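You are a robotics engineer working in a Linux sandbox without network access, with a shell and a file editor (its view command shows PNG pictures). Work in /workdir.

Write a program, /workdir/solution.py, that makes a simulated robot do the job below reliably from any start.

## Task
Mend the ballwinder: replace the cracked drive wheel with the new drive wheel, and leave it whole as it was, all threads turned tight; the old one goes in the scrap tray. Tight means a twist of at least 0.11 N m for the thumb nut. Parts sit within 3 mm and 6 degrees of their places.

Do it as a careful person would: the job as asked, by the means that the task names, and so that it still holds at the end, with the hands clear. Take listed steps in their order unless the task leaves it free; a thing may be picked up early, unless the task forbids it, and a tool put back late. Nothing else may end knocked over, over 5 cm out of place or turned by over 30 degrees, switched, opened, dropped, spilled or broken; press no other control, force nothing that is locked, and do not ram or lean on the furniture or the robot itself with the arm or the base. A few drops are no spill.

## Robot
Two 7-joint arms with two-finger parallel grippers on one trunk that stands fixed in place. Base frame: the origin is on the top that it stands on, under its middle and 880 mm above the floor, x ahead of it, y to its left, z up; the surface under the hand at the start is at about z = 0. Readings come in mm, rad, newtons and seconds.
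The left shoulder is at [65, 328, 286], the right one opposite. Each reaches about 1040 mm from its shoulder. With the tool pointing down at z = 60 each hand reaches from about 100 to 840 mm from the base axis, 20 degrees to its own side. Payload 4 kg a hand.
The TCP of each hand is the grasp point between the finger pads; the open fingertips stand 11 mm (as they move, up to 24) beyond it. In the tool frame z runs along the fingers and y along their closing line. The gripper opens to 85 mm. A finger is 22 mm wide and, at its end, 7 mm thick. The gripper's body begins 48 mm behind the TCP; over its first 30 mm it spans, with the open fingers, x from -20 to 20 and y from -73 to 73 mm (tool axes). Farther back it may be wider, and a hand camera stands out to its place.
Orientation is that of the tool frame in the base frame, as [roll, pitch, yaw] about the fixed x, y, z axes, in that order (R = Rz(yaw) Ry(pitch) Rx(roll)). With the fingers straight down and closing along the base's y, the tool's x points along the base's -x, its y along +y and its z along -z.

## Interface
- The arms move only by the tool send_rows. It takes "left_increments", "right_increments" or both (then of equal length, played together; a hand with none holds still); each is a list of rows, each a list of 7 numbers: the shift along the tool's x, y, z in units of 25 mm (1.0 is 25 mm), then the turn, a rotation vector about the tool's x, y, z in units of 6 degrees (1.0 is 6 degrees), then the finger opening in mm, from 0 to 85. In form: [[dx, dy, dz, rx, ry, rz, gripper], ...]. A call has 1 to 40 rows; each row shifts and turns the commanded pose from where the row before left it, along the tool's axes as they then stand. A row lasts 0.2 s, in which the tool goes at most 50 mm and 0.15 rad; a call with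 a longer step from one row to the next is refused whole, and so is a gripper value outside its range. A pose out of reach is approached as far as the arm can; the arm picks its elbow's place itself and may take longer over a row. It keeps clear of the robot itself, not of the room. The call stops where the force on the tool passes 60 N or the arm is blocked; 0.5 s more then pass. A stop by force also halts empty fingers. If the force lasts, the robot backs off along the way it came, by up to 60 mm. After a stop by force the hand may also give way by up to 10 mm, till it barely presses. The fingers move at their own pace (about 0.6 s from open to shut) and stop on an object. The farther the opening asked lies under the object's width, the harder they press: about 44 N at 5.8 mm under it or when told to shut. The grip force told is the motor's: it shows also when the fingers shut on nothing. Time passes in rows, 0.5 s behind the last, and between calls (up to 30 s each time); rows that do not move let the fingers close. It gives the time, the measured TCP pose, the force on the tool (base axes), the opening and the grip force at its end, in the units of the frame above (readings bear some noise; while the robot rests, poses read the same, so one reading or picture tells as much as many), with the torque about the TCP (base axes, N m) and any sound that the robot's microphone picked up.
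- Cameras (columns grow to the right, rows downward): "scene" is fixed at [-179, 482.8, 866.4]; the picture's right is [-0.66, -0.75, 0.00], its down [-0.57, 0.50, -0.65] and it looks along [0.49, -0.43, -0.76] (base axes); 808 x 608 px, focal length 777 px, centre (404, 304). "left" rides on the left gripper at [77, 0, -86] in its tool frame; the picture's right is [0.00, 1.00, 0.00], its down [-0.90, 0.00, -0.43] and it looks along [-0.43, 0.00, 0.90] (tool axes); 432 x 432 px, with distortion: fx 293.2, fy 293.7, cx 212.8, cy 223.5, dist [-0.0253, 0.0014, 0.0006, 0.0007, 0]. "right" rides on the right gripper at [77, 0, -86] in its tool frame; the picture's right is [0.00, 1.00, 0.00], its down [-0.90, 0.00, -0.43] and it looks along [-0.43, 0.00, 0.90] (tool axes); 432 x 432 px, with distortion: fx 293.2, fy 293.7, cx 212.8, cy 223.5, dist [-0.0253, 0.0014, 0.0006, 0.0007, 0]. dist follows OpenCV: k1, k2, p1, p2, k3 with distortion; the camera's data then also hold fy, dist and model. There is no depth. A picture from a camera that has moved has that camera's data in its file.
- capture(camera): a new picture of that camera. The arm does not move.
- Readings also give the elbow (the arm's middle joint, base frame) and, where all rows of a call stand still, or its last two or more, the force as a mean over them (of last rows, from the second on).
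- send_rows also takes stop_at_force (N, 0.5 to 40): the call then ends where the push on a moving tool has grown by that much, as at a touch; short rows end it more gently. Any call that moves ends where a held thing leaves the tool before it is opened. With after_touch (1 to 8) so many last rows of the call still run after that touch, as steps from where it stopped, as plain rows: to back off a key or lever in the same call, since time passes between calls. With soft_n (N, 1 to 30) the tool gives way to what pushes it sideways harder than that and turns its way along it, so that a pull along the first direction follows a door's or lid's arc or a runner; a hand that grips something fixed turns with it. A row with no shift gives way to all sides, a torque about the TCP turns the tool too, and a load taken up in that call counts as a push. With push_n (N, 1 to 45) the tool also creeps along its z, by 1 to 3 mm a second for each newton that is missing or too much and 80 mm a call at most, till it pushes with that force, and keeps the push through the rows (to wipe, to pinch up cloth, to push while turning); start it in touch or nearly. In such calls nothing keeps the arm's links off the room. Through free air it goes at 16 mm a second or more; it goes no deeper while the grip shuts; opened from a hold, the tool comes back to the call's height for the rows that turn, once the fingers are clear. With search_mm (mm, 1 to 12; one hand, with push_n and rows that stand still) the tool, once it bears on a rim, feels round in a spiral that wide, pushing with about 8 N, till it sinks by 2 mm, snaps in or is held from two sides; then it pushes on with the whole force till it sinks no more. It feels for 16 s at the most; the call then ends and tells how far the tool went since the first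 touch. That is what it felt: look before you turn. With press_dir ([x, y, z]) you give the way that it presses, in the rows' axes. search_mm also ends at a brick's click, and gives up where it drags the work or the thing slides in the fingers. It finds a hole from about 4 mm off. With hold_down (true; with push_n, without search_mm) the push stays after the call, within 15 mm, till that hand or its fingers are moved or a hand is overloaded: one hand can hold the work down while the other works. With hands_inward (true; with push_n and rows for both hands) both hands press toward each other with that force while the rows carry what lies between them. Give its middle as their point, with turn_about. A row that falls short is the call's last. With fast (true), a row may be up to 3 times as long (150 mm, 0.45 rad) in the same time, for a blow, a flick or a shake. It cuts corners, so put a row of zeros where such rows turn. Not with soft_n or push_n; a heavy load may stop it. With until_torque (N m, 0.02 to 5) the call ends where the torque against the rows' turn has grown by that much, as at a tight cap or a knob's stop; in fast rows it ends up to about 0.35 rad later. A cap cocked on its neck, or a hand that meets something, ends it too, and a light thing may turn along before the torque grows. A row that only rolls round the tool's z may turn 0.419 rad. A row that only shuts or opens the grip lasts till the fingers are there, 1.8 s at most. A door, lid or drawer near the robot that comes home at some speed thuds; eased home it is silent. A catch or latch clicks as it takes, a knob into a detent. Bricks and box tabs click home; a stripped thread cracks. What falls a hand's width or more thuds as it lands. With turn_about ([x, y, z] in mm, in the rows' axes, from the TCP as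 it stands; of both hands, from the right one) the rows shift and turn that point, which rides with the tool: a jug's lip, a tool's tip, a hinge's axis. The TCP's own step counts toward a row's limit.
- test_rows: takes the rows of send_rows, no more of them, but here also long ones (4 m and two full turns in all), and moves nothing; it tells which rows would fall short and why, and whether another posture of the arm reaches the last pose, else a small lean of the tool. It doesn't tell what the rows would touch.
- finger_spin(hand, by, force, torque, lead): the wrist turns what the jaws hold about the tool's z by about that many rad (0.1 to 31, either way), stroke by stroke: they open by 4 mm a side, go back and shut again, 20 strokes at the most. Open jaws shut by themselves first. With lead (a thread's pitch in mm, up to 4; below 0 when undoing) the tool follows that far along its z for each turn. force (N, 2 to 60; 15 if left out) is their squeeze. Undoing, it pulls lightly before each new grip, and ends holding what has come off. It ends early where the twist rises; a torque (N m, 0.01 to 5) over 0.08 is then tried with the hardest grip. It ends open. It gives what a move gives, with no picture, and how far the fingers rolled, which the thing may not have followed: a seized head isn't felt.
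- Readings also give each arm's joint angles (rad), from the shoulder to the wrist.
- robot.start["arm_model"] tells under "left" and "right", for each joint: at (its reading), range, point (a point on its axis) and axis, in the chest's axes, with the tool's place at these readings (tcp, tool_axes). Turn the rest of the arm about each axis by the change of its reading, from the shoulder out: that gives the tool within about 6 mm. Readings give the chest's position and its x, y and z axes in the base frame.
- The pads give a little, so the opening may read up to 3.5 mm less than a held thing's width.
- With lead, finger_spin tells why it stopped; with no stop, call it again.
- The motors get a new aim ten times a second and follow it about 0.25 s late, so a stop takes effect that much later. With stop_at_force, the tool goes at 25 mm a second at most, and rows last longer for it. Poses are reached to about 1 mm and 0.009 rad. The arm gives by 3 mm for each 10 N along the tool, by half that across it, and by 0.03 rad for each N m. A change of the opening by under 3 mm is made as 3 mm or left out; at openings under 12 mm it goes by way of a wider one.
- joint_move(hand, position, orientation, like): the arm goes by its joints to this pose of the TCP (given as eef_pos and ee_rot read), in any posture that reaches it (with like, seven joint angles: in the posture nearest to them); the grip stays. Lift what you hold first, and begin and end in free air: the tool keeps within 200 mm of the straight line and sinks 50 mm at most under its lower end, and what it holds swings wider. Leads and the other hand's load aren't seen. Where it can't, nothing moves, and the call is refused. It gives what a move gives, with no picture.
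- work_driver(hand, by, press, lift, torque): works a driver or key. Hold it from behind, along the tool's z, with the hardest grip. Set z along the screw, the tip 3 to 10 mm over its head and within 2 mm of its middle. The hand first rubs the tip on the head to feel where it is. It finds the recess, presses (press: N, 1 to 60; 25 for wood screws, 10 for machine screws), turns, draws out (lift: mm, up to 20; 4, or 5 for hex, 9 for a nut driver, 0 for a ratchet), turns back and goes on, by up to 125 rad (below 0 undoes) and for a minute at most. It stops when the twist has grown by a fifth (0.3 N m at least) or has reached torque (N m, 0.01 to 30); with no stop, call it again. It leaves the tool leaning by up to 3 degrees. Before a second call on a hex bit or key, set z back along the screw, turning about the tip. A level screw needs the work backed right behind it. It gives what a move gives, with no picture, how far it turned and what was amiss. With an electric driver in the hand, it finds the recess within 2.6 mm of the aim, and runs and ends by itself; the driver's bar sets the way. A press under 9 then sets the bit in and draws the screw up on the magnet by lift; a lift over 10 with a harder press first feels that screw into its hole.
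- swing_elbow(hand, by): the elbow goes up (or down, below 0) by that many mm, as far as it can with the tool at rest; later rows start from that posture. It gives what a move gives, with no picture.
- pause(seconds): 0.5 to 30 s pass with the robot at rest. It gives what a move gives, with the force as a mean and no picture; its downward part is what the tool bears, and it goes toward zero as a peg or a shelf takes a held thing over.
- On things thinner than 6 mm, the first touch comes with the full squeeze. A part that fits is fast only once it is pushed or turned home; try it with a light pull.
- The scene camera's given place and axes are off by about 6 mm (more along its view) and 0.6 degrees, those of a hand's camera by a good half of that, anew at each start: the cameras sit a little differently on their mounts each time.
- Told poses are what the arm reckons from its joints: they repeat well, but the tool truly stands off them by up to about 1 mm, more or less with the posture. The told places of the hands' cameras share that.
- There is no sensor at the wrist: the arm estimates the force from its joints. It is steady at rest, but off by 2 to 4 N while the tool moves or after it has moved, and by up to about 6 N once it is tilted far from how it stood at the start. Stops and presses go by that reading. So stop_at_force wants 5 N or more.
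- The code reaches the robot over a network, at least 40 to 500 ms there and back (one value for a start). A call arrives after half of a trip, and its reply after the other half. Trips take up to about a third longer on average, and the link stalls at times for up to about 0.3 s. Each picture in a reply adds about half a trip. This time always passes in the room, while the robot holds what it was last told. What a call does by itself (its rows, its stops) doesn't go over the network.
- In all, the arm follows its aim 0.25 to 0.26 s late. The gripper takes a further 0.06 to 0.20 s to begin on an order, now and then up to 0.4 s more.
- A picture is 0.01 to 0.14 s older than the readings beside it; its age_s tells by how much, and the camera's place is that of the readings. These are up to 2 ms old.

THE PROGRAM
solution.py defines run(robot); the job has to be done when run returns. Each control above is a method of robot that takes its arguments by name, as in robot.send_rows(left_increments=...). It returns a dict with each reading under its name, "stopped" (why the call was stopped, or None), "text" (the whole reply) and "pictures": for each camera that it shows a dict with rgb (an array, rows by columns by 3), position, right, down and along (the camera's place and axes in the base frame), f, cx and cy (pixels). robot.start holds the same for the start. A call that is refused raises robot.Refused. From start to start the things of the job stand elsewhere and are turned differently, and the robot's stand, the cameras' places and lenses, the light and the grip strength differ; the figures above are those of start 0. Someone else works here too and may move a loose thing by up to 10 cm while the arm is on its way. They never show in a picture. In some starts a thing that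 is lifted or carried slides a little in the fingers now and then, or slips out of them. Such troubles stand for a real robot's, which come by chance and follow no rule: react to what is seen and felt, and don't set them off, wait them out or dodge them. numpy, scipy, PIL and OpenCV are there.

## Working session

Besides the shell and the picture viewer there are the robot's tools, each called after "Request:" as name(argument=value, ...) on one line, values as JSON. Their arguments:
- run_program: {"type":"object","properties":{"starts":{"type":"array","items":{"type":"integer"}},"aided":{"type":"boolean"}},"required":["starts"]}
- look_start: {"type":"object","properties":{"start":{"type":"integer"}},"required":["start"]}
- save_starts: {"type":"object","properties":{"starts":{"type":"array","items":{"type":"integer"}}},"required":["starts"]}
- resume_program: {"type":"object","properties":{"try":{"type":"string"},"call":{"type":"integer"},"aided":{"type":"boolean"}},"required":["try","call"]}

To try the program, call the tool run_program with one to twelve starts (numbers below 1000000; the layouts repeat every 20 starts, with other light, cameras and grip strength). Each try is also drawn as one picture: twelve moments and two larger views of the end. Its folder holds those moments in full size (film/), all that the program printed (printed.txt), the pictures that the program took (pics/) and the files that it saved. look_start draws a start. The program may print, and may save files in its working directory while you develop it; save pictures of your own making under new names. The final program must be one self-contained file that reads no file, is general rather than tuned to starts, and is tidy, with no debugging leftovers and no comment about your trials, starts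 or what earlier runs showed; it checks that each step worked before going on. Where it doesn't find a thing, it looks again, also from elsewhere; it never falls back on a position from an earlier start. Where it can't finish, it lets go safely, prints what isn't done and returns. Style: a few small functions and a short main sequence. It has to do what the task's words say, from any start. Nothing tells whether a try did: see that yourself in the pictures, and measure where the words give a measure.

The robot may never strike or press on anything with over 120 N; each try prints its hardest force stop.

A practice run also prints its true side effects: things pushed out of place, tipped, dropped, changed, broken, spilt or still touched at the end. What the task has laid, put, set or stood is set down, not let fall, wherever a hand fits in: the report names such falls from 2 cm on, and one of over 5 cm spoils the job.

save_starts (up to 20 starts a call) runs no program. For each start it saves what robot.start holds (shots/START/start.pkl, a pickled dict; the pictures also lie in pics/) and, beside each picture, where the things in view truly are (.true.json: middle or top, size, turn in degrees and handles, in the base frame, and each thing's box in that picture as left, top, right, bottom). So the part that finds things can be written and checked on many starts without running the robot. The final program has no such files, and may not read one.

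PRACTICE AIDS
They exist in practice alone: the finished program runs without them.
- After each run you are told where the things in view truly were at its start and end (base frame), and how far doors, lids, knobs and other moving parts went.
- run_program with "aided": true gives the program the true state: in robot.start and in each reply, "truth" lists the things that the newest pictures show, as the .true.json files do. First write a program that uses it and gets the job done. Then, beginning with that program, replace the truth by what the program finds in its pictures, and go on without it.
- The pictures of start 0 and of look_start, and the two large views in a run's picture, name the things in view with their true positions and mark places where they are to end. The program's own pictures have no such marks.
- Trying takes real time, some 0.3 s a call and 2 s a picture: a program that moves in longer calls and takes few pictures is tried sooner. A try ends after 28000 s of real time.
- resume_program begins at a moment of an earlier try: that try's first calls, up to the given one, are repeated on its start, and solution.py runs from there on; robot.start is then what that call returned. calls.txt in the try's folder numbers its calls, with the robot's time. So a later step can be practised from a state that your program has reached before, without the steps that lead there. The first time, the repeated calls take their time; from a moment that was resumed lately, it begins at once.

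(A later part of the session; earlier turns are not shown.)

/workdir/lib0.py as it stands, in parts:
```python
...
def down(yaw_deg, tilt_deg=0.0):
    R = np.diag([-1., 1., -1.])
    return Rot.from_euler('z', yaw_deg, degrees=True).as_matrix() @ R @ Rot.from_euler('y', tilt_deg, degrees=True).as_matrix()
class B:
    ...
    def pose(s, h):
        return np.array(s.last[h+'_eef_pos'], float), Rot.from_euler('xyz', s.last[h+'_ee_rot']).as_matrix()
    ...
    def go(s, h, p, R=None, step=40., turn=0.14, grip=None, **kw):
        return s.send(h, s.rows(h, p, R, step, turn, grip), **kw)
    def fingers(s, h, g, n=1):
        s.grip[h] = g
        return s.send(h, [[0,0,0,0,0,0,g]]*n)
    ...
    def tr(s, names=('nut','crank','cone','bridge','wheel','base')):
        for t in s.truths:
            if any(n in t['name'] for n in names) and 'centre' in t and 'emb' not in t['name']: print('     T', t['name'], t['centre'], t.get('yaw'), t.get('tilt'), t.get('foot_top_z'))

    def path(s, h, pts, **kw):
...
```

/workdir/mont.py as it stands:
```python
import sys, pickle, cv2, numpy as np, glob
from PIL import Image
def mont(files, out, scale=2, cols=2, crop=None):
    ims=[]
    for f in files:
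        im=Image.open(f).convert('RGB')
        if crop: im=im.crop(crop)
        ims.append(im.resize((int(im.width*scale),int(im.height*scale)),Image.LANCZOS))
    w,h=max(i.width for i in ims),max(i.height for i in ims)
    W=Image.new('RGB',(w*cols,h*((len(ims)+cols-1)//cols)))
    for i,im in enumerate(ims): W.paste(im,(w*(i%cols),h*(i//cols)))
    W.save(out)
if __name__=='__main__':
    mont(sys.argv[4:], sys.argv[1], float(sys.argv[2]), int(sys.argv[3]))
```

Request:
resume_program(try="007_start0", call=31, aided=true)

```text
start 0: the program ran to its end; ended at 164 s after 39 calls; force stops 0; side effects: none; picture: runs/008_start0/film.png
truly, at the start (base frame, mm): drive wheel middle [307.0, 340.0, 25.0], turned -8.0 degrees; winder bridge middle [254.0, 118.0, 69.0], turned -90.0 degrees; winder crank middle [246.0, 64.0, 99.0], turned -120.0 degrees; winder cone middle [254.0, 157.0, 119.0], turned -90.0 degrees; thumb nut middle [254.0, 80.0, 99.0], turned -90.0 degrees; cracked drive wheel middle [254.0, 80.0, 51.0], turned -90.0 degrees; scrap tray top [360.0, -205.0, 16.0], turned -90.0 degrees; paste dauber middle [500.0, 370.0, 30.0], turned 90.0 degrees; leaflet middle [580.0, -28.0, 133.0], turned -90.0 degrees; paste pot middle [510.0, 450.0, 15.0], turned -90.0 degrees; winder repair board middle [320.0, 115.0, 6.0], turned -90.0 degrees; ballwinder base middle [254.0, 115.0, 71.0], turned -90.0 degrees; scrap tray middle [360.0, -205.0, 25.0], turned -90.0 degrees; pattern weight middle [620.0, 520.0, 23.0], turned 90.0 degrees; card embosser crank middle [790.0, 338.0, 115.0], turned to 0.0 degrees (shut 0.0, open 360.0); pattern weight middle [620.0, 600.0, 23.0], turned 90.0 degrees
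truly, at the end (base frame, mm): drive wheel middle [307.0, 340.0, 25.0], turned -8.0 degrees; winder bridge middle [254.0, 118.0, 69.0], turned -90.0 degrees; winder crank middle [392.0, 25.0, 37.0], turned -120.0 degrees; winder cone middle [394.0, 200.0, 57.0], turned -90.0 degrees; cracked drive wheel middle [254.0, 80.0, 51.0], turned -90.0 degrees; scrap tray top [360.0, -205.0, 16.0], turned -90.0 degrees; ballwinder base middle [254.0, 115.0, 71.0], turned -90.0 degrees; winder repair board middle [320.0, 115.0, 6.0], turned -90.0 degrees; paste dauber middle [500.0, 370.0, 30.0], turned 90.0 degrees; paste pot middle [510.0, 450.0, 15.0], turned -90.0 degrees; leaflet middle [580.0, -28.0, 133.0], turned -90.0 degrees; scrap tray middle [360.0, -205.0, 25.0], turned -90.0 degrees; pattern weight middle [620.0, 520.0, 23.0], turned 90.0 degrees; pattern weight middle [620.0, 600.0, 23.0], turned 90.0 degrees; pattern weight middle [620.0, 680.0, 23.0], turned 90.0 degrees
truly, parts that move: card embosser crank turns from 0 (shut) to 360 (open) degrees: 0 at the start, 0 to 0 on the way, 0 at the end; card embosser roller yoke slides from 0 (shut) to 4 (open) mm: 0 at the start, 0 to 0 on the way, 0 at the end; card embosser roller turns from 0 (shut) to 360 (open) degrees: 0 at the start, 0 to 0 on the way, 0 at the end; card embosser lower roller turns from 0 (shut) to 360 (open) degrees: 0 at the start, 0 to 0 on the way, 0 at the end
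.14, -0.2, 0.07] w 44.9 0.1 
 t 145.0 r [254.1, 157.4, 240.6] yaw -120.0 [ 0.02 -0.14] F [-0.5, 0.5, 0.2] T [-0.17, -0.13, 0.25] w 50.0 0.1 
 t 146.7 r [253.6, 156.9, 139.3] yaw -119.9 [-0.02  0.01] F [0.2, 1.4, 0.4] T [-0.14, -0.14, 0.12] w 50.0 0.0 
 t 148.5 r [253.7, 156.9, 139.4] yaw -119.9 [-0.08  0.05] F [-0.2, 1.4, 0.8] T [-0.19, -0.15, 0.03] w 29.6 43.3 
     T winder cone [254.0, 157.0, 119.0] -90.0 0 [74.0, 164.0]
 t 150.5 r [253.9, 156.5, 149.9] yaw -119.9 [-0.08  0.05] F [-1.2, -1.1, -1.5] T [0.11, -0.21, 0.21] w 29.6 42.8 
    ['heard: pop']
     T winder bridge [254.0, 118.0, 69.0] -90.0 0 [64.0, 74.0]
     T winder cone [254.0, 156.0, 130.0] -90.0 0 [85.0, 175.0]
     T ballwinder base [254.0, 115.0, 71.0] -90.0 0 [12.0, 131.0]
 t 152.6 r [254.7, 157.1, 185.4] yaw -119.9 [-0.08  0.05] F [-0.2, -0.1, -0.6] T [-0.05, -0.07, -0.03] w 29.6 42.7 
     T winder bridge [254.0, 118.0, 69.0] -90.0 0 [64.0, 74.0]
     T winder cone [255.0, 157.0, 165.0] -90.0 0 [120.0, 210.0]
     T ballwinder base [254.0, 115.0, 71.0] -90.0 0 [12.0, 131.0]
 t 155.9 r [393.7, 200.3, 88.6] yaw -119.9 [-0.08  0.05] F [-1.4, -0.2, 0.3] T [0.12, -0.31, 0.11] w 29.6 42.6 
 t 157.6 r [393.8, 200.0, 77.1] yaw -119.9 [-0.08  0.05] F [-0.8, 0.5, 0.0] T [-0.1, -0.04, 0.22] w 29.6 42.9 stopped in row 4 (right hand): the force on the tool changed by as much as was asked; the commanded pose now lies on the row's line, as far along as the tool got
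    ["stopped in row 4 (right hand): the force on the tool changed by as much as was asked; the commanded pose now lies on the row's line, as far along as the tool got"]
 t 159.6 r [394.0, 200.5, 76.0] yaw -119.9 [-0.08  0.05] F [0.6, -0.1, 1.0] T [0.02, 0.06, 0.21] w 55.1 0.1 
 t 160.6 r [393.9, 199.0, 128.1] yaw -119.9 [-0.08  0.05] F [-1.4, 1.2, -0.4] T [-0.21, -0.16, 0.02] w 55.1 0.1 
     T drive wheel [307.0, 340.0, 25.0] -8.0 0 [12.0, 38.0]
     T winder bridge [254.0, 118.0, 69.0] -90.0 0 [64.0, 74.0]
     T winder crank [392.0, 25.0, 37.0] -120.0 0 [12.0, 62.0]
     T winder cone [394.0, 200.0, 57.0] -90.0 0 [12.0, 102.0]
     T thumb nut [393.0, -50.0, 24.0] 174.0 0 [12.0, 35.0]
     T cracked drive wheel [254.0, 80.0, 51.0] -90.0 0 [38.0, 64.0]
     T ballwinder base [254.0, 115.0, 71.0] -90.0 0 [12.0, 131.0]
 t 162.0 r [393.2, 200.4, 220.3] yaw -119.9 [-0.02  0.14] F [-0.5, 1.0, 0.1] T [-0.06, 0.02, 0.15] w 55.1 0.0 
 t 164.0 r [254.0, 119.4, 149.8] yaw -90.1 [-0.03 -0.52] F [-0.9, 0.3, 2.0] T [-0.03, -0.23, 0.14] w 50.0 0.0
```

```bash
cd /workdir; D=$(ls -d runs/* | tail -1); echo $D; grep -v "T drive\|T cracked\|T ballw" $D/printed.txt | cut -c1-170; tail -3 $D/calls.txt; ls $D/pics/*.png; python3 mont.py my/m1.png 1.1 4 $(ls $D/pics/*_right.png | tail -13)
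```

```text
runs/008_start0
 t 120.8 r [253.9, 80.1, 160.2] yaw -56.7 [0.11 0.21] F [-1.1, 0.7, 0.3] T [-0.02, -0.1, 0.1] w 27.9 26.7 
     T thumb nut [254.0, 80.0, 132.0] -150.0 0 [120.0, 144.0]
 t 123.6 r [394.2, -50.5, 57.3] yaw -90.1 [ 0.03 -0.4 ] F [-1.4, 0.1, 1.0] T [-0.02, -0.28, 0.33] w 27.5 27.7 
 t 124.9 r [392.8, -49.6, 51.6] yaw -90.1 [-0.21 -0.29] F [0.6, -0.2, 1.9] T [0.01, 0.2, 0.24] w 27.5 27.3 stopped in row 4 (right hand): the force on the tool changed by
    ["stopped in row 4 (right hand): the force on the tool changed by as much as was asked; the commanded pose now lies on the row's line, as far along as the tool got"]
 t 126.1 r [393.6, -50.4, 51.6] yaw -90.1 [-0.09 -0.29] F [-0.2, 1.5, 0.9] T [-0.24, 0.07, 0.08] w 44.9 0.0 
 t 127.3 r [394.0, -50.1, 98.5] yaw -90.1 [-0.09 -0.29] F [-0.5, 1.3, 0.0] T [-0.19, -0.12, -0.02] w 44.9 0.1 
     T winder bridge [254.0, 118.0, 69.0] -90.0 0 [64.0, 74.0]
     T winder crank [246.0, 64.0, 99.0] -120.0 4 [72.0, 127.0]
     T winder cone [254.0, 157.0, 119.0] -90.0 0 [74.0, 164.0]
     T thumb nut [393.0, -50.0, 24.0] 174.0 0 [12.0, 35.0]
 t 128.6 r [393.6, -50.5, 199.9] yaw -90.1 [ 0.03 -0.17] F [-0.9, 0.3, 0.4] T [-0.22, -0.26, 0.22] w 44.9 0.1 
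 t 130.6 r [247.0, 70.5, 129.7] yaw -120.1 [-0.22 -0.2 ] F [-0.2, 1.0, 1.9] T [-0.15, -0.08, 0.05] w 44.9 0.0 
 t 131.8 r [248.6, 69.3, 102.1] yaw -119.6 [0.06 0.16] F [-1.8, 1.3, 1.1] T [-0.39, -0.24, 0.23] w 36.7 0.1 
 t 133.1 r [248.2, 69.5, 101.7] yaw -119.6 [0.06 0.16] F [-2.0, 2.4, 0.7] T [-0.35, -0.08, 0.13] w 22.1 43.8 
     T winder crank [245.0, 64.0, 100.0] -119.0 4 [73.0, 127.0]
 t 135.2 r [249.0, 69.5, 135.5] yaw -120.0 [-0.03  0.35] F [-1.1, 1.5, 0.6] T [-0.28, -0.26, 0.09] w 22.1 44.4 
     T winder bridge [254.0, 118.0, 69.0] -90.0 0 [64.0, 74.0]
     T winder crank [246.0, 64.0, 133.0] -120.0 4 [107.0, 160.0]
 t 138.2 r [394.1, 30.0, 47.9] yaw -120.0 [ 0.18 -0.1 ] F [0.2, -0.1, 1.5] T [-0.04, 0.0, 0.14] w 22.1 44.2 
 t 139.6 r [394.3, 30.1, 38.1] yaw -120.0 [ 0.12 -0.2 ] F [-0.4, -0.7, 0.3] T [0.13, -0.1, 0.12] w 22.1 43.4 stopped in row 3 (right hand): the force on the tool changed 
    ["stopped in row 3 (right hand): the force on the tool changed by as much as was asked; the commanded pose now lies on the row's line, as far along as the tool got"]
 t 140.8 r [394.3, 30.1, 38.0] yaw -120.0 [ 0.12 -0.2 ] F [-0.3, -0.4, 0.1] T [0.09, -0.1, 0.12] w 44.9 0.1 
 t 141.8 r [394.1, 30.0, 89.7] yaw -119.9 [ 0.18 -0.1 ] F [-2.7, 0.1, 1.7] T [0.01, -0.37, -0.01] w 44.9 0.0 
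     T winder bridge [254.0, 118.0, 69.0] -90.0 0 [64.0, 74.0]
     T winder crank [392.0, 25.0, 37.0] -120.0 0 [12.0, 62.0]
     T winder cone [254.0, 157.0, 119.0] -90.0 0 [74.0, 164.0]
     T thumb nut [393.0, -50.0, 24.0] 174.0 0 [12.0, 35.0]
 t 143.4 r [393.8, 29.8, 214.4] yaw -119.9 [ 0.18 -0.1 ] F [-1.1, 0.3, 1.3] T [-0.14, -0.2, 0.07] w 44.9 0.1 
 t 145.0 r [254.1, 157.4, 240.6] yaw -120.0 [ 0.02 -0.14] F [-0.5, 0.5, 0.2] T [-0.17, -0.13, 0.25] w 50.0 0.1 
 t 146.7 r [253.6, 156.9, 139.3] yaw -119.9 [-0.02  0.01] F [0.2, 1.4, 0.4] T [-0.14, -0.14, 0.12] w 50.0 0.0 
 t 148.5 r [253.7, 156.9, 139.4] yaw -119.9 [-0.08  0.05] F [-0.2, 1.4, 0.8] T [-0.19, -0.15, 0.03] w 29.6 43.3 
     T winder cone [254.0, 157.0, 119.0] -90.0 0 [74.0, 164.0]
 t 150.5 r [253.9, 156.5, 149.9] yaw -119.9 [-0.08  0.05] F [-1.2, -1.1, -1.5] T [0.11, -0.21, 0.21] w 29.6 42.8 
    ['heard: pop']
     T winder bridge [254.0, 118.0, 69.0] -90.0 0 [64.0, 74.0]
     T winder cone [254.0, 156.0, 130.0] -90.0 0 [85.0, 175.0]
 t 152.6 r [254.7, 157.1, 185.4] yaw -119.9 [-0.08  0.05] F [-0.2, -0.1, -0.6] T [-0.05, -0.07, -0.03] w 29.6 42.7 
     T winder bridge [254.0, 118.0, 69.0] -90.0 0 [64.0, 74.0]
     T winder cone [255.0, 157.0, 165.0] -90.0 0 [120.0, 210.0]
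 t 155.9 r [393.7, 200.3, 88.6] yaw -119.9 [-0.08  0.05] F [-1.4, -0.2, 0.3] T [0.12, -0.31, 0.11] w 29.6 42.6 
 t 157.6 r [393.8, 200.0, 77.1] yaw -119.9 [-0.08  0.05] F [-0.8, 0.5, 0.0] T [-0.1, -0.04, 0.22] w 29.6 42.9 stopped in row 4 (right hand): the force on the tool changed
    ["stopped in row 4 (right hand): the force on the tool changed by as much as was asked; the commanded pose now lies on the row's line, as far along as the tool got"]
 t 159.6 r [394.0, 200.5, 76.0] yaw -119.9 [-0.08  0.05] F [0.6, -0.1, 1.0] T [0.02, 0.06, 0.21] w 55.1 0.1 
 t 160.6 r [393.9, 199.0, 128.1] yaw -119.9 [-0.08  0.05] F [-1.4, 1.2, -0.4] T [-0.21, -0.16, 0.02] w 55.1 0.1 
     T winder bridge [254.0, 118.0, 69.0] -90.0 0 [64.0, 74.0]
     T winder crank [392.0, 25.0, 37.0] -120.0 0 [12.0, 62.0]
     T winder cone [394.0, 200.0, 57.0] -90.0 0 [12.0, 102.0]
     T thumb nut [393.0, -50.0, 24.0] 174.0 0 [12.0, 35.0]
 t 162.0 r [393.2, 200.4, 220.3] yaw -119.9 [-0.02  0.14] F [-0.5, 1.0, 0.1] T [-0.06, 0.02, 0.15] w 55.1 0.0 
 t 164.0 r [254.0, 119.4, 149.8] yaw -90.1 [-0.03 -0.52] F [-0.9, 0.3, 2.0] T [-0.03, -0.23, 0.14] w 50.0 0.0 
68 162.0 s send_rows
69 164.0 s send_rows
70 164.1 s capture
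runs/008_start0/pics/043_right.png
runs/008_start0/pics/049_right.png
runs/008_start0/pics/052_right.png
runs/008_start0/pics/055_right.png
runs/008_start0/pics/057_right.png
runs/008_start0/pics/059_right.png
runs/008_start0/pics/065_right.png
runs/008_start0/pics/068_right.png
runs/008_start0/pics/072_right.png
runs/008_start0/pics/074_right.png
runs/008_start0/pics/076_right.png
runs/008_start0/pics/082_right.png
runs/008_start0/pics/085_right.png
```

View /workdir/my/m1.png

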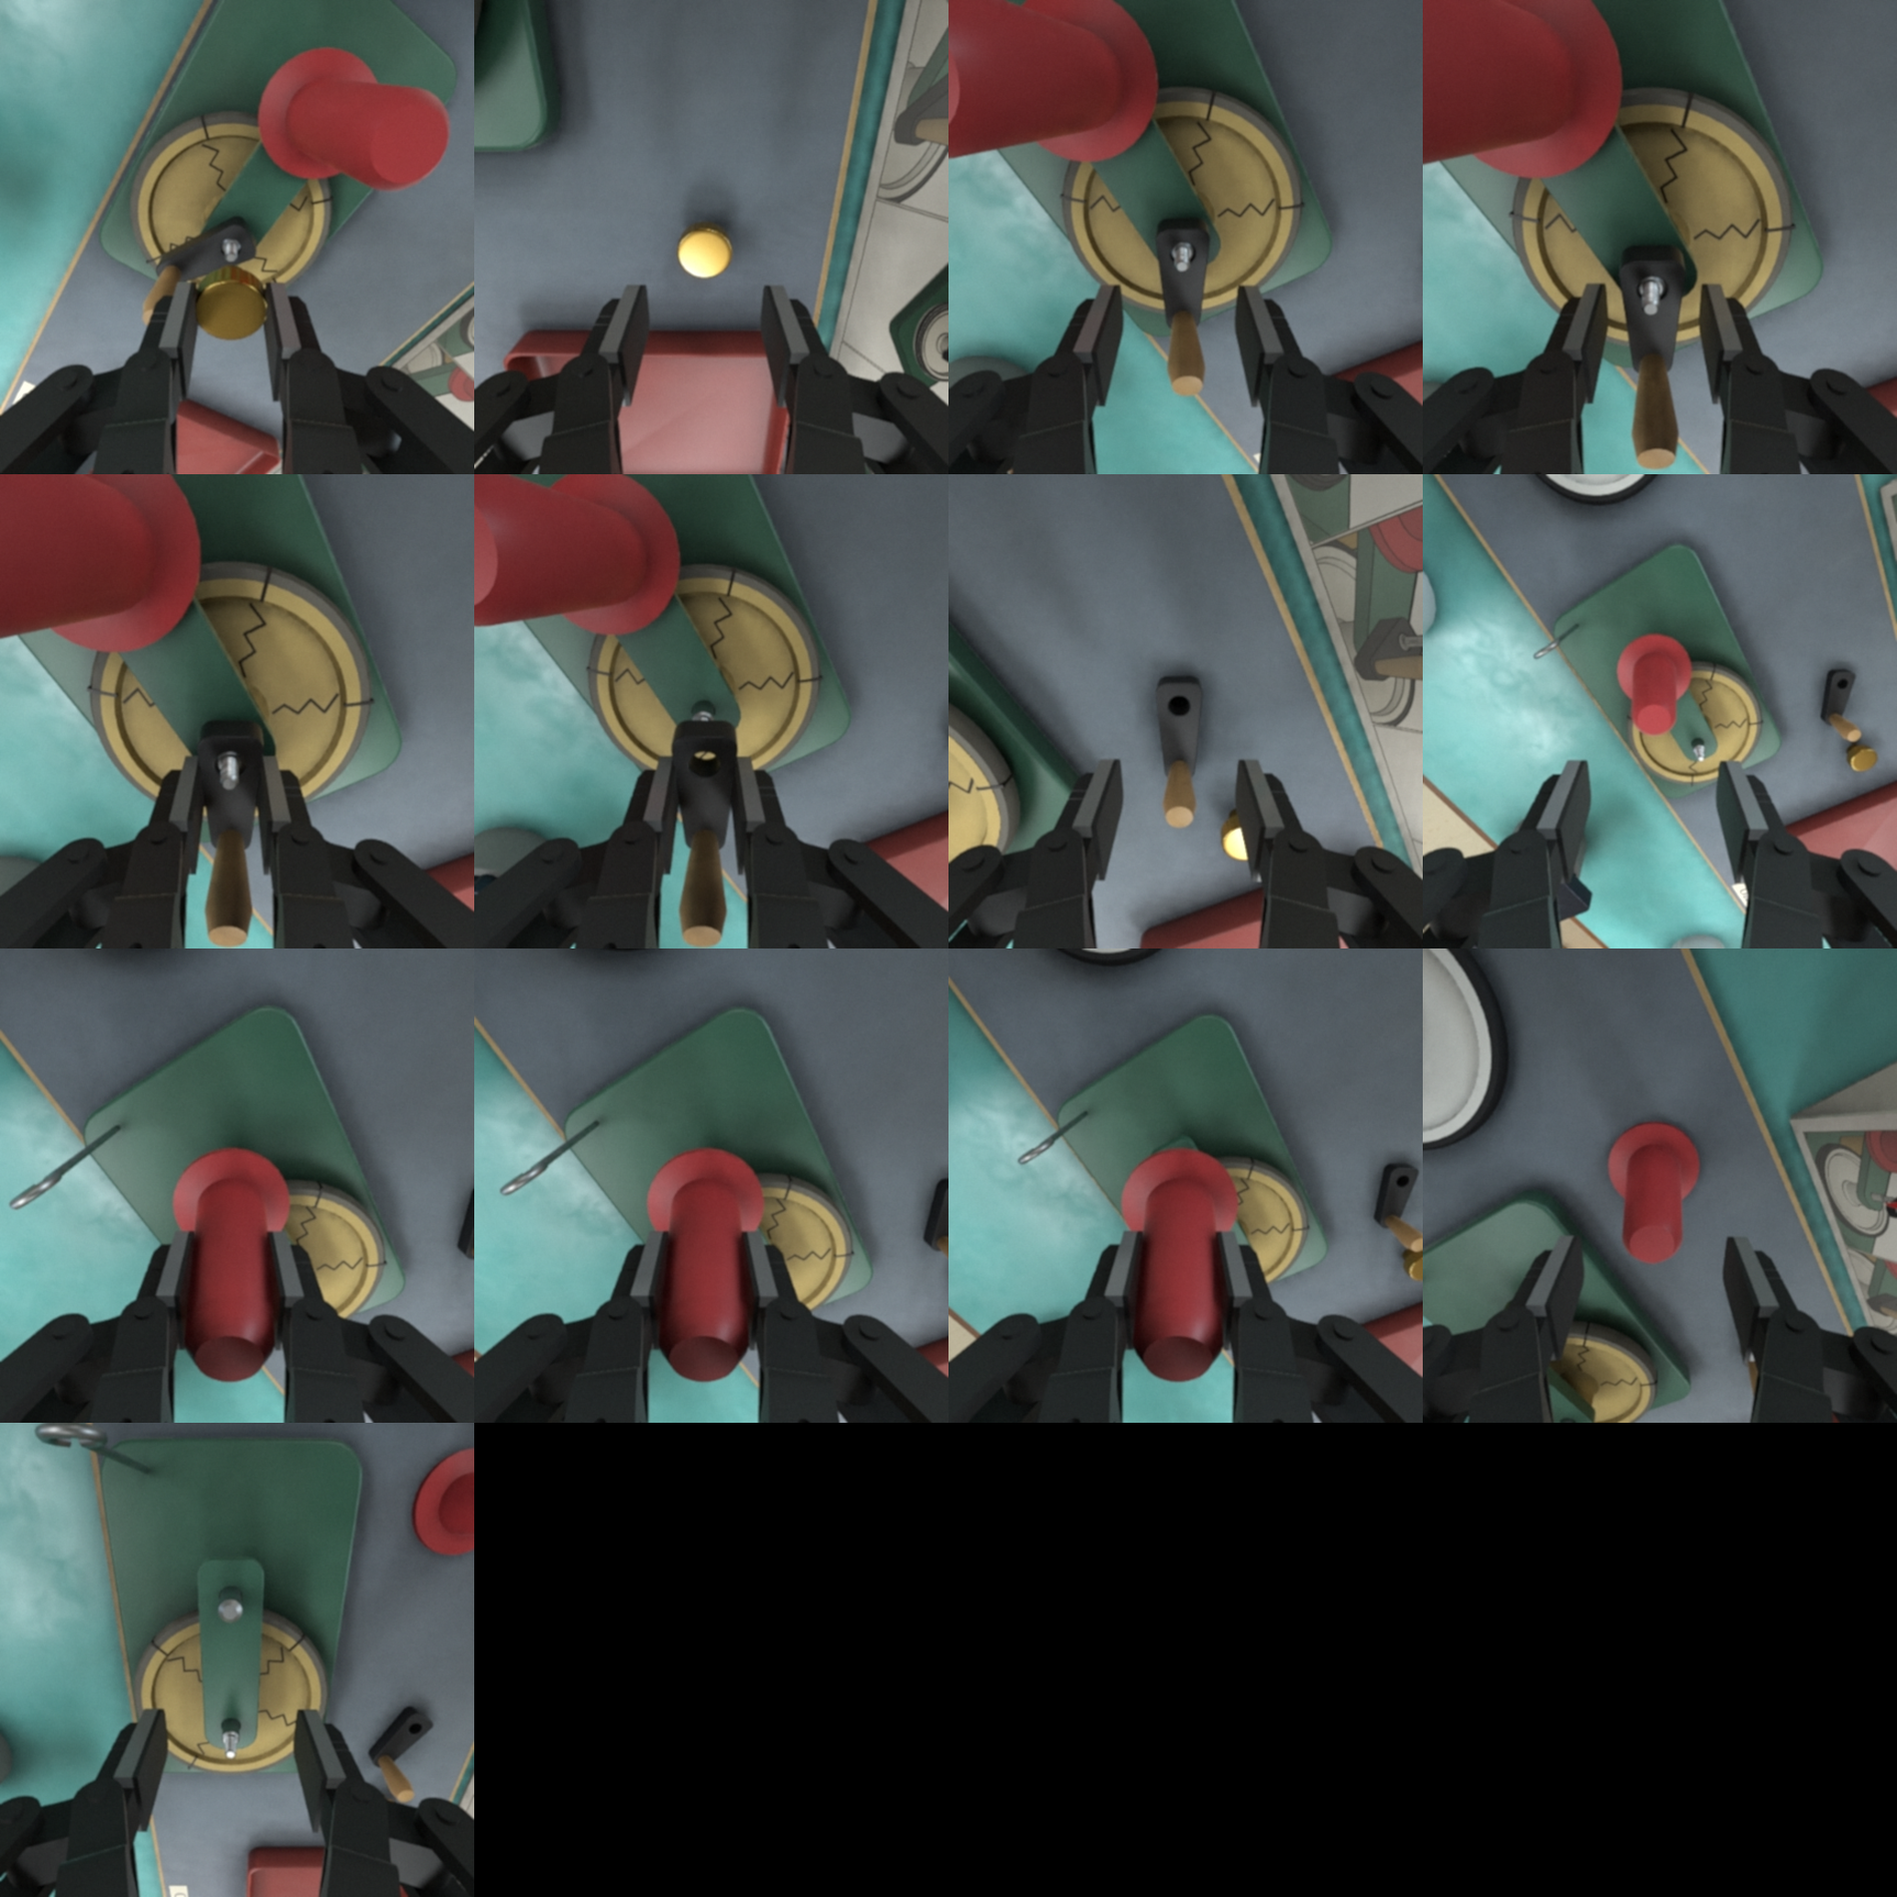

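```bash
cd /workdir; cat > ex5.py <<'E'
def run(robot):
    b = B(robot)
    sp = np.array([254., 80., 0])
    H='right'
    Z=lambda z: np.array([0,0,z])
    def cap(names, h=H):
        b.cap(h,'c%02d'%b.n); print('cap',b.n); b.n+=1; b.tr(names)
    def park(pk, yaw, z, top=200, op=45, names=(), H='right'):
        p=b.pose(H)[0]
        b.path(H, [(np.r_[p[:2],top], None), (pk+Z(top), down(yaw)), (pk+Z(z+10), None)])
        b.go(H, pk+Z(z-6), None, step=5, stop_at_force=6)
        b.fingers(H, op)
        b.go(H, pk+Z(z+60), None)
        cap(names,H)
    def exact(p,R=None):
        b.go(H,p,R,step=10); b.go(H,p,R)
    m=sp+[0,38.5,0]
    b.grip[H]=50
    exact(m+Z(87.5), down(-90)); cap(())
    b.fingers(H,22); cap(('bridge',))
    b.go(H, m+Z(130), None, step=6, stop_at_force=10); cap(('bridge',))
    park(sp+[105,35,0], -90, 36, top=140, op=46, names=('bridge',))
    b.path(H, [(sp+[105,35,150],None),(sp+Z(150), down(-90))]); cap(())
    exact(sp+Z(75), down(-90)); cap(())
    b.fingers(H,18); cap(('cracked',))
    b.go(H, sp+Z(150), None, step=8, stop_at_force=12); cap(('cracked',))
    park(np.array([360,-205,0]), -90, 53, top=150, op=46, names=('cracked',))
    b.path(H, [(np.array([360,-205,160]),None),(sp+Z(160), down(-90))]); cap(())
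    b.go(H, sp+[0,-30,170], down(-90,-35)); cap(())
    b.path(H, [(sp+[0,0,200], down(-90)), (np.array([300,250,200]), down(-90))]); cap(('drive',))
    w=[np.array(t['centre']) for t in b.truths if t['name']=='drive wheel'][0]; w[2]=0
    b.go(H, w+Z(110), down(-90)); cap(('drive',))
    w=[np.array(t['centre']) for t in b.truths if t['name']=='drive wheel'][0]; w[2]=0
    b.go(H, w+Z(100), down(-90)); exact(w+Z(49), down(-90)); print(b.last['right_joint angles']); cap(('drive',))
E
cat lib0.py ex5.py > solution.py
```

```text
(no output)
```

Request:
resume_program(try="008_start0", call=69, aided=true)

```text
start 0: the program ran to its end; ended at 206 s after 38 calls; force stops 0; side effects: none; picture: runs/009_start0/film.png
truly, at the start (base frame, mm): drive wheel middle [307.0, 340.0, 25.0], turned -8.0 degrees; winder bridge middle [254.0, 118.0, 69.0], turned -90.0 degrees; winder crank middle [246.0, 64.0, 99.0], turned -120.0 degrees; winder cone middle [254.0, 157.0, 119.0], turned -90.0 degrees; thumb nut middle [254.0, 80.0, 99.0], turned -90.0 degrees; cracked drive wheel middle [254.0, 80.0, 51.0], turned -90.0 degrees; scrap tray top [360.0, -205.0, 16.0], turned -90.0 degrees; paste dauber middle [500.0, 370.0, 30.0], turned 90.0 degrees; leaflet middle [580.0, -28.0, 133.0], turned -90.0 degrees; paste pot middle [510.0, 450.0, 15.0], turned -90.0 degrees; winder repair board middle [320.0, 115.0, 6.0], turned -90.0 degrees; ballwinder base middle [254.0, 115.0, 71.0], turned -90.0 degrees; scrap tray middle [360.0, -205.0, 25.0], turned -90.0 degrees; pattern weight middle [620.0, 520.0, 23.0], turned 90.0 degrees; card embosser crank middle [790.0, 338.0, 115.0], turned to 0.0 degrees (shut 0.0, open 360.0); pattern weight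 middle [620.0, 600.0, 23.0], turned 90.0 degrees
truly, at the end (base frame, mm): drive wheel middle [307.0, 340.0, 25.0], turned -8.0 degrees; winder bridge middle [359.0, 115.0, 17.0], turned -89.0 degrees; winder crank middle [392.0, 25.0, 37.0], turned -120.0 degrees; winder cone middle [394.0, 200.0, 57.0], turned -90.0 degrees; thumb nut middle [393.0, -51.0, 24.0], turned 177.0 degrees; cracked drive wheel middle [360.0, -204.0, 29.0], turned -90.0 degrees; scrap tray top [360.0, -205.0, 16.0], turned -90.0 degrees; paste dauber middle [500.0, 370.0, 30.0], turned 90.0 degrees; winder repair board middle [320.0, 115.0, 6.0], turned -90.0 degrees; ballwinder base middle [254.0, 115.0, 71.0], turned -90.0 degrees; paste pot middle [510.0, 450.0, 15.0], turned -90.0 degrees; pattern weight middle [620.0, 520.0, 23.0], turned 90.0 degrees; pattern weight middle [620.0, 600.0, 23.0], turned 90.0 degrees; ink pad middle [299.0, 760.0, 8.0], turned -90.0 degrees; repair ticket middle [430.0, 760.0, 1.0], turned -90.0 degrees; pattern weight middle [620.0, 680.0, 23.0], turned 90.0 degrees
truly, parts that move: card embosser crank turns from 0 (shut) to 360 (open) degrees: 0 at the start, 0 to 0 on the way, 0 at the end; card embosser roller yoke slides from 0 (shut) to 4 (open) mm: 0 at the start, 0 to 0 on the way, 0 at the end; card embosser roller turns from 0 (shut) to 360 (open) degrees: 0 at the start, 0 to 0 on the way, 0 at the end; card embosser lower roller turns from 0 (shut) to 360 (open) degrees: 0 at the start, 0 to 0 on the way, 0 at the end
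.8, 1.6] T [0.16, -0.22, 0.25] w 45.9 0.1 
cap 5
 t 183.1 r [253.8, 80.1, 74.9] yaw -90.2 [0.09 0.17] F [-1.6, -0.6, 1.4] T [0.02, -0.16, 0.19] w 28.6 43.1 
cap 6
     T cracked drive wheel [254.0, 80.0, 51.0] -90.0 0 [38.0, 64.0]
 t 186.9 r [254.3, 80.1, 150.1] yaw -90.2 [0.09 0.17] F [1.4, -0.4, -2.6] T [0.0, 0.18, 0.19] w 28.6 43.8 
cap 7
     T cracked drive wheel [255.0, 80.0, 126.0] -90.0 0 [113.0, 139.0]
 t 190.1 r [361.0, -204.9, 63.1] yaw -89.7 [-0.09 -0.12] F [-0.9, 0.0, 0.9] T [-0.15, -0.15, 0.01] w 28.6 43.6 
 t 191.5 r [361.1, -203.1, 55.5] yaw -89.6 [-0.15 -0.12] F [-0.3, 0.0, 0.8] T [-0.16, 0.1, 0.11] w 28.6 44.0 stopped in row 4 (right hand): the force on the tool changed by as much as was asked; the commanded pose now lies on the row's line, as far along as the tool got
    ["stopped in row 4 (right hand): the force on the tool changed by as much as was asked; the commanded pose now lies on the row's line, as far along as the tool got"]
 t 192.5 r [360.2, -204.0, 55.3] yaw -89.6 [-0.15 -0.12] F [-1.2, 1.4, -0.2] T [-0.21, -0.07, 0.05] w 45.9 0.0 
 t 193.5 r [360.2, -205.1, 113.3] yaw -89.6 [0.09 0.  ] F [0.6, 0.4, -0.4] T [-0.05, 0.03, 0.11] w 45.9 0.1 
cap 8
     T cracked drive wheel [360.0, -204.0, 29.0] -90.0 0 [16.0, 42.0]
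 t 196.4 r [254.3, 80.4, 160.0] yaw -90.2 [ 0.09 -0.  ] F [-1.2, -1.0, 0.5] T [0.08, -0.2, 0.19] w 45.9 0.0 
cap 9
 t 198.2 r [255.1, 49.8, 170.6] yaw -89.8 [ -0.1  -32.96] F [1.1, 0.7, 1.1] T [-0.17, 0.24, 0.07] w 45.9 0.2 
cap 10
 t 201.0 r [299.4, 249.6, 199.9] yaw -90.1 [-0.21 -0.11] F [-0.2, -0.4, 0.4] T [-0.05, -0.17, 0.0] w 45.9 0.1 
cap 11
     T drive wheel [307.0, 340.0, 25.0] -8.0 0 [12.0, 38.0]
     T cracked drive wheel [360.0, -204.0, 29.0] -90.0 0 [16.0, 42.0]
 t 202.6 r [306.7, 340.5, 111.2] yaw -89.8 [0.09 0.23] F [-0.3, -0.1, 0.9] T [-0.14, 0.02, 0.25] w 45.9 0.2 
cap 12
     T drive wheel [307.0, 340.0, 25.0] -8.0 0 [12.0, 38.0]
     T cracked drive wheel [360.0, -204.0, 29.0] -90.0 0 [16.0, 42.0]
 t 203.6 r [307.3, 339.4, 99.5] yaw -89.7 [0.2  0.29] F [0.0, 0.5, 1.1] T [0.01, 0.05, 0.22] w 45.9 0.1 
 t 205.4 r [306.7, 340.0, 48.7] yaw -90.3 [-0.15 -0.06] F [0.4, -0.1, 0.4] T [-0.02, 0.05, 0.15] w 45.9 0.1 
 t 206.2 r [306.4, 340.4, 49.3] yaw -90.2 [-0.15 -0.06] F [0.2, -0.2, 0.6] T [0.0, 0.03, 0.15] w 45.9 0.1 
[1.131, 1.323, -0.511, 0.415, 0.496, 1.456, 0.236]
cap 13
     T drive wheel [307.0, 340.0, 25.0] -8.0 0 [12.0, 38.0]
     T cracked drive wheel [360.0, -204.0, 29.0] -90.0 0 [16.0, 42.0]
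```

```bash
cd /workdir; D=$(ls -d runs/* | tail -1); echo $D; cat $D/printed.txt | cut -c1-150 | head -60; tail -3 $D/calls.txt; python3 mont.py my/m1.png 1.1 4 $(ls $D/pics/*_right.png | tail -16)
```

```text
runs/009_start0
 t 164.9 r [255.4, 119.1, 87.2] yaw -89.8 [ 0.38 -0.11] F [-1.0, -0.1, 1.4] T [-0.11, -0.15, 0.16] w 50.0 0.0 
 t 165.7 r [253.8, 117.7, 87.7] yaw -90.3 [0.02 0.23] F [0.1, 1.1, -0.7] T [-0.13, -0.05, 0.07] w 50.0 0.1 
cap 0
 t 167.8 r [253.8, 117.7, 87.7] yaw -90.3 [0.02 0.23] F [0.3, 1.1, -0.4] T [-0.19, -0.03, 0.11] w 32.0 39.5 
cap 1
     T winder bridge [254.0, 118.0, 69.0] -90.0 0 [64.0, 74.0]
 t 170.3 r [253.0, 118.6, 130.3] yaw -90.3 [0.02 0.23] F [-1.5, 0.9, -1.5] T [-0.22, -0.4, -0.03] w 32.0 39.9 
cap 2
     T winder bridge [253.0, 119.0, 111.0] -90.0 0 [106.0, 117.0]
 t 172.4 r [359.2, 115.1, 45.1] yaw -90.1 [-0.21 -0.11] F [0.4, -0.3, 1.6] T [-0.03, 0.0, 0.12] w 32.0 40.1 
 t 174.1 r [359.0, 114.8, 35.8] yaw -89.6 [-0.21 -0.  ] F [0.2, 1.9, 0.6] T [-0.43, 0.08, 0.09] w 32.0 39.5 stopped in row 4 (right hand): the force o
    ["stopped in row 4 (right hand): the force on the tool changed by as much as was asked; the commanded pose now lies on the row's line, as far alon
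 t 175.3 r [361.9, 114.4, 35.6] yaw -89.7 [0.03 0.  ] F [2.8, -0.4, -0.1] T [0.08, -0.19, 0.1] w 45.6 0.2 
 t 176.5 r [356.7, 115.5, 96.0] yaw -89.8 [-0.09 -0.11] F [0.4, 0.4, -0.6] T [-0.11, 0.06, 0.03] w 45.9 0.1 
cap 3
     T winder bridge [359.0, 115.0, 17.0] -89.0 0 [12.0, 22.0]
 t 178.2 r [253.1, 79.3, 150.3] yaw -89.8 [ 0.09 -0.11] F [-1.0, 1.1, 1.5] T [-0.27, -0.04, 0.1] w 45.9 0.0 
cap 4
 t 180.6 r [254.0, 80.3, 74.9] yaw -90.2 [-0.21 -0.17] F [-0.8, -1.0, 1.4] T [0.12, -0.19, 0.16] w 45.9 0.2 
 t 181.4 r [253.9, 80.3, 74.8] yaw -90.2 [0.09 0.17] F [-1.2, -0.8, 1.6] T [0.16, -0.22, 0.25] w 45.9 0.1 
cap 5
 t 183.1 r [253.8, 80.1, 74.9] yaw -90.2 [0.09 0.17] F [-1.6, -0.6, 1.4] T [0.02, -0.16, 0.19] w 28.6 43.1 
cap 6
     T cracked drive wheel [254.0, 80.0, 51.0] -90.0 0 [38.0, 64.0]
 t 186.9 r [254.3, 80.1, 150.1] yaw -90.2 [0.09 0.17] F [1.4, -0.4, -2.6] T [0.0, 0.18, 0.19] w 28.6 43.8 
cap 7
     T cracked drive wheel [255.0, 80.0, 126.0] -90.0 0 [113.0, 139.0]
 t 190.1 r [361.0, -204.9, 63.1] yaw -89.7 [-0.09 -0.12] F [-0.9, 0.0, 0.9] T [-0.15, -0.15, 0.01] w 28.6 43.6 
 t 191.5 r [361.1, -203.1, 55.5] yaw -89.6 [-0.15 -0.12] F [-0.3, 0.0, 0.8] T [-0.16, 0.1, 0.11] w 28.6 44.0 stopped in row 4 (right hand): the force 
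    ["stopped in row 4 (right hand): the force on the tool changed by as much as was asked; the commanded pose now lies on the row's line, as far alon
 t 192.5 r [360.2, -204.0, 55.3] yaw -89.6 [-0.15 -0.12] F [-1.2, 1.4, -0.2] T [-0.21, -0.07, 0.05] w 45.9 0.0 
 t 193.5 r [360.2, -205.1, 113.3] yaw -89.6 [0.09 0.  ] F [0.6, 0.4, -0.4] T [-0.05, 0.03, 0.11] w 45.9 0.1 
cap 8
     T cracked drive wheel [360.0, -204.0, 29.0] -90.0 0 [16.0, 42.0]
 t 196.4 r [254.3, 80.4, 160.0] yaw -90.2 [ 0.09 -0.  ] F [-1.2, -1.0, 0.5] T [0.08, -0.2, 0.19] w 45.9 0.0 
cap 9
 t 198.2 r [255.1, 49.8, 170.6] yaw -89.8 [ -0.1  -32.96] F [1.1, 0.7, 1.1] T [-0.17, 0.24, 0.07] w 45.9 0.2 
cap 10
 t 201.0 r [299.4, 249.6, 199.9] yaw -90.1 [-0.21 -0.11] F [-0.2, -0.4, 0.4] T [-0.05, -0.17, 0.0] w 45.9 0.1 
cap 11
     T drive wheel [307.0, 340.0, 25.0] -8.0 0 [12.0, 38.0]
     T cracked drive wheel [360.0, -204.0, 29.0] -90.0 0 [16.0, 42.0]
 t 202.6 r [306.7, 340.5, 111.2] yaw -89.8 [0.09 0.23] F [-0.3, -0.1, 0.9] T [-0.14, 0.02, 0.25] w 45.9 0.2 
cap 12
     T drive wheel [307.0, 340.0, 25.0] -8.0 0 [12.0, 38.0]
     T cracked drive wheel [360.0, -204.0, 29.0] -90.0 0 [16.0, 42.0]
 t 203.6 r [307.3, 339.4, 99.5] yaw -89.7 [0.2  0.29] F [0.0, 0.5, 1.1] T [0.01, 0.05, 0.22] w 45.9 0.1 
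 t 205.4 r [306.7, 340.0, 48.7] yaw -90.3 [-0.15 -0.06] F [0.4, -0.1, 0.4] T [-0.02, 0.05, 0.15] w 45.9 0.1 
 t 206.2 r [306.4, 340.4, 49.3] yaw -90.2 [-0.15 -0.06] F [0.2, -0.2, 0.6] T [0.0, 0.03, 0.15] w 45.9 0.1 
[1.131, 1.323, -0.511, 0.415, 0.496, 1.456, 0.236]
cap 13
     T drive wheel [307.0, 340.0, 25.0] -8.0 0 [12.0, 38.0]
     T cracked drive wheel [360.0, -204.0, 29.0] -90.0 0 [16.0, 42.0]
105 205.4 s send_rows
106 206.2 s send_rows
107 206.3 s capture
```

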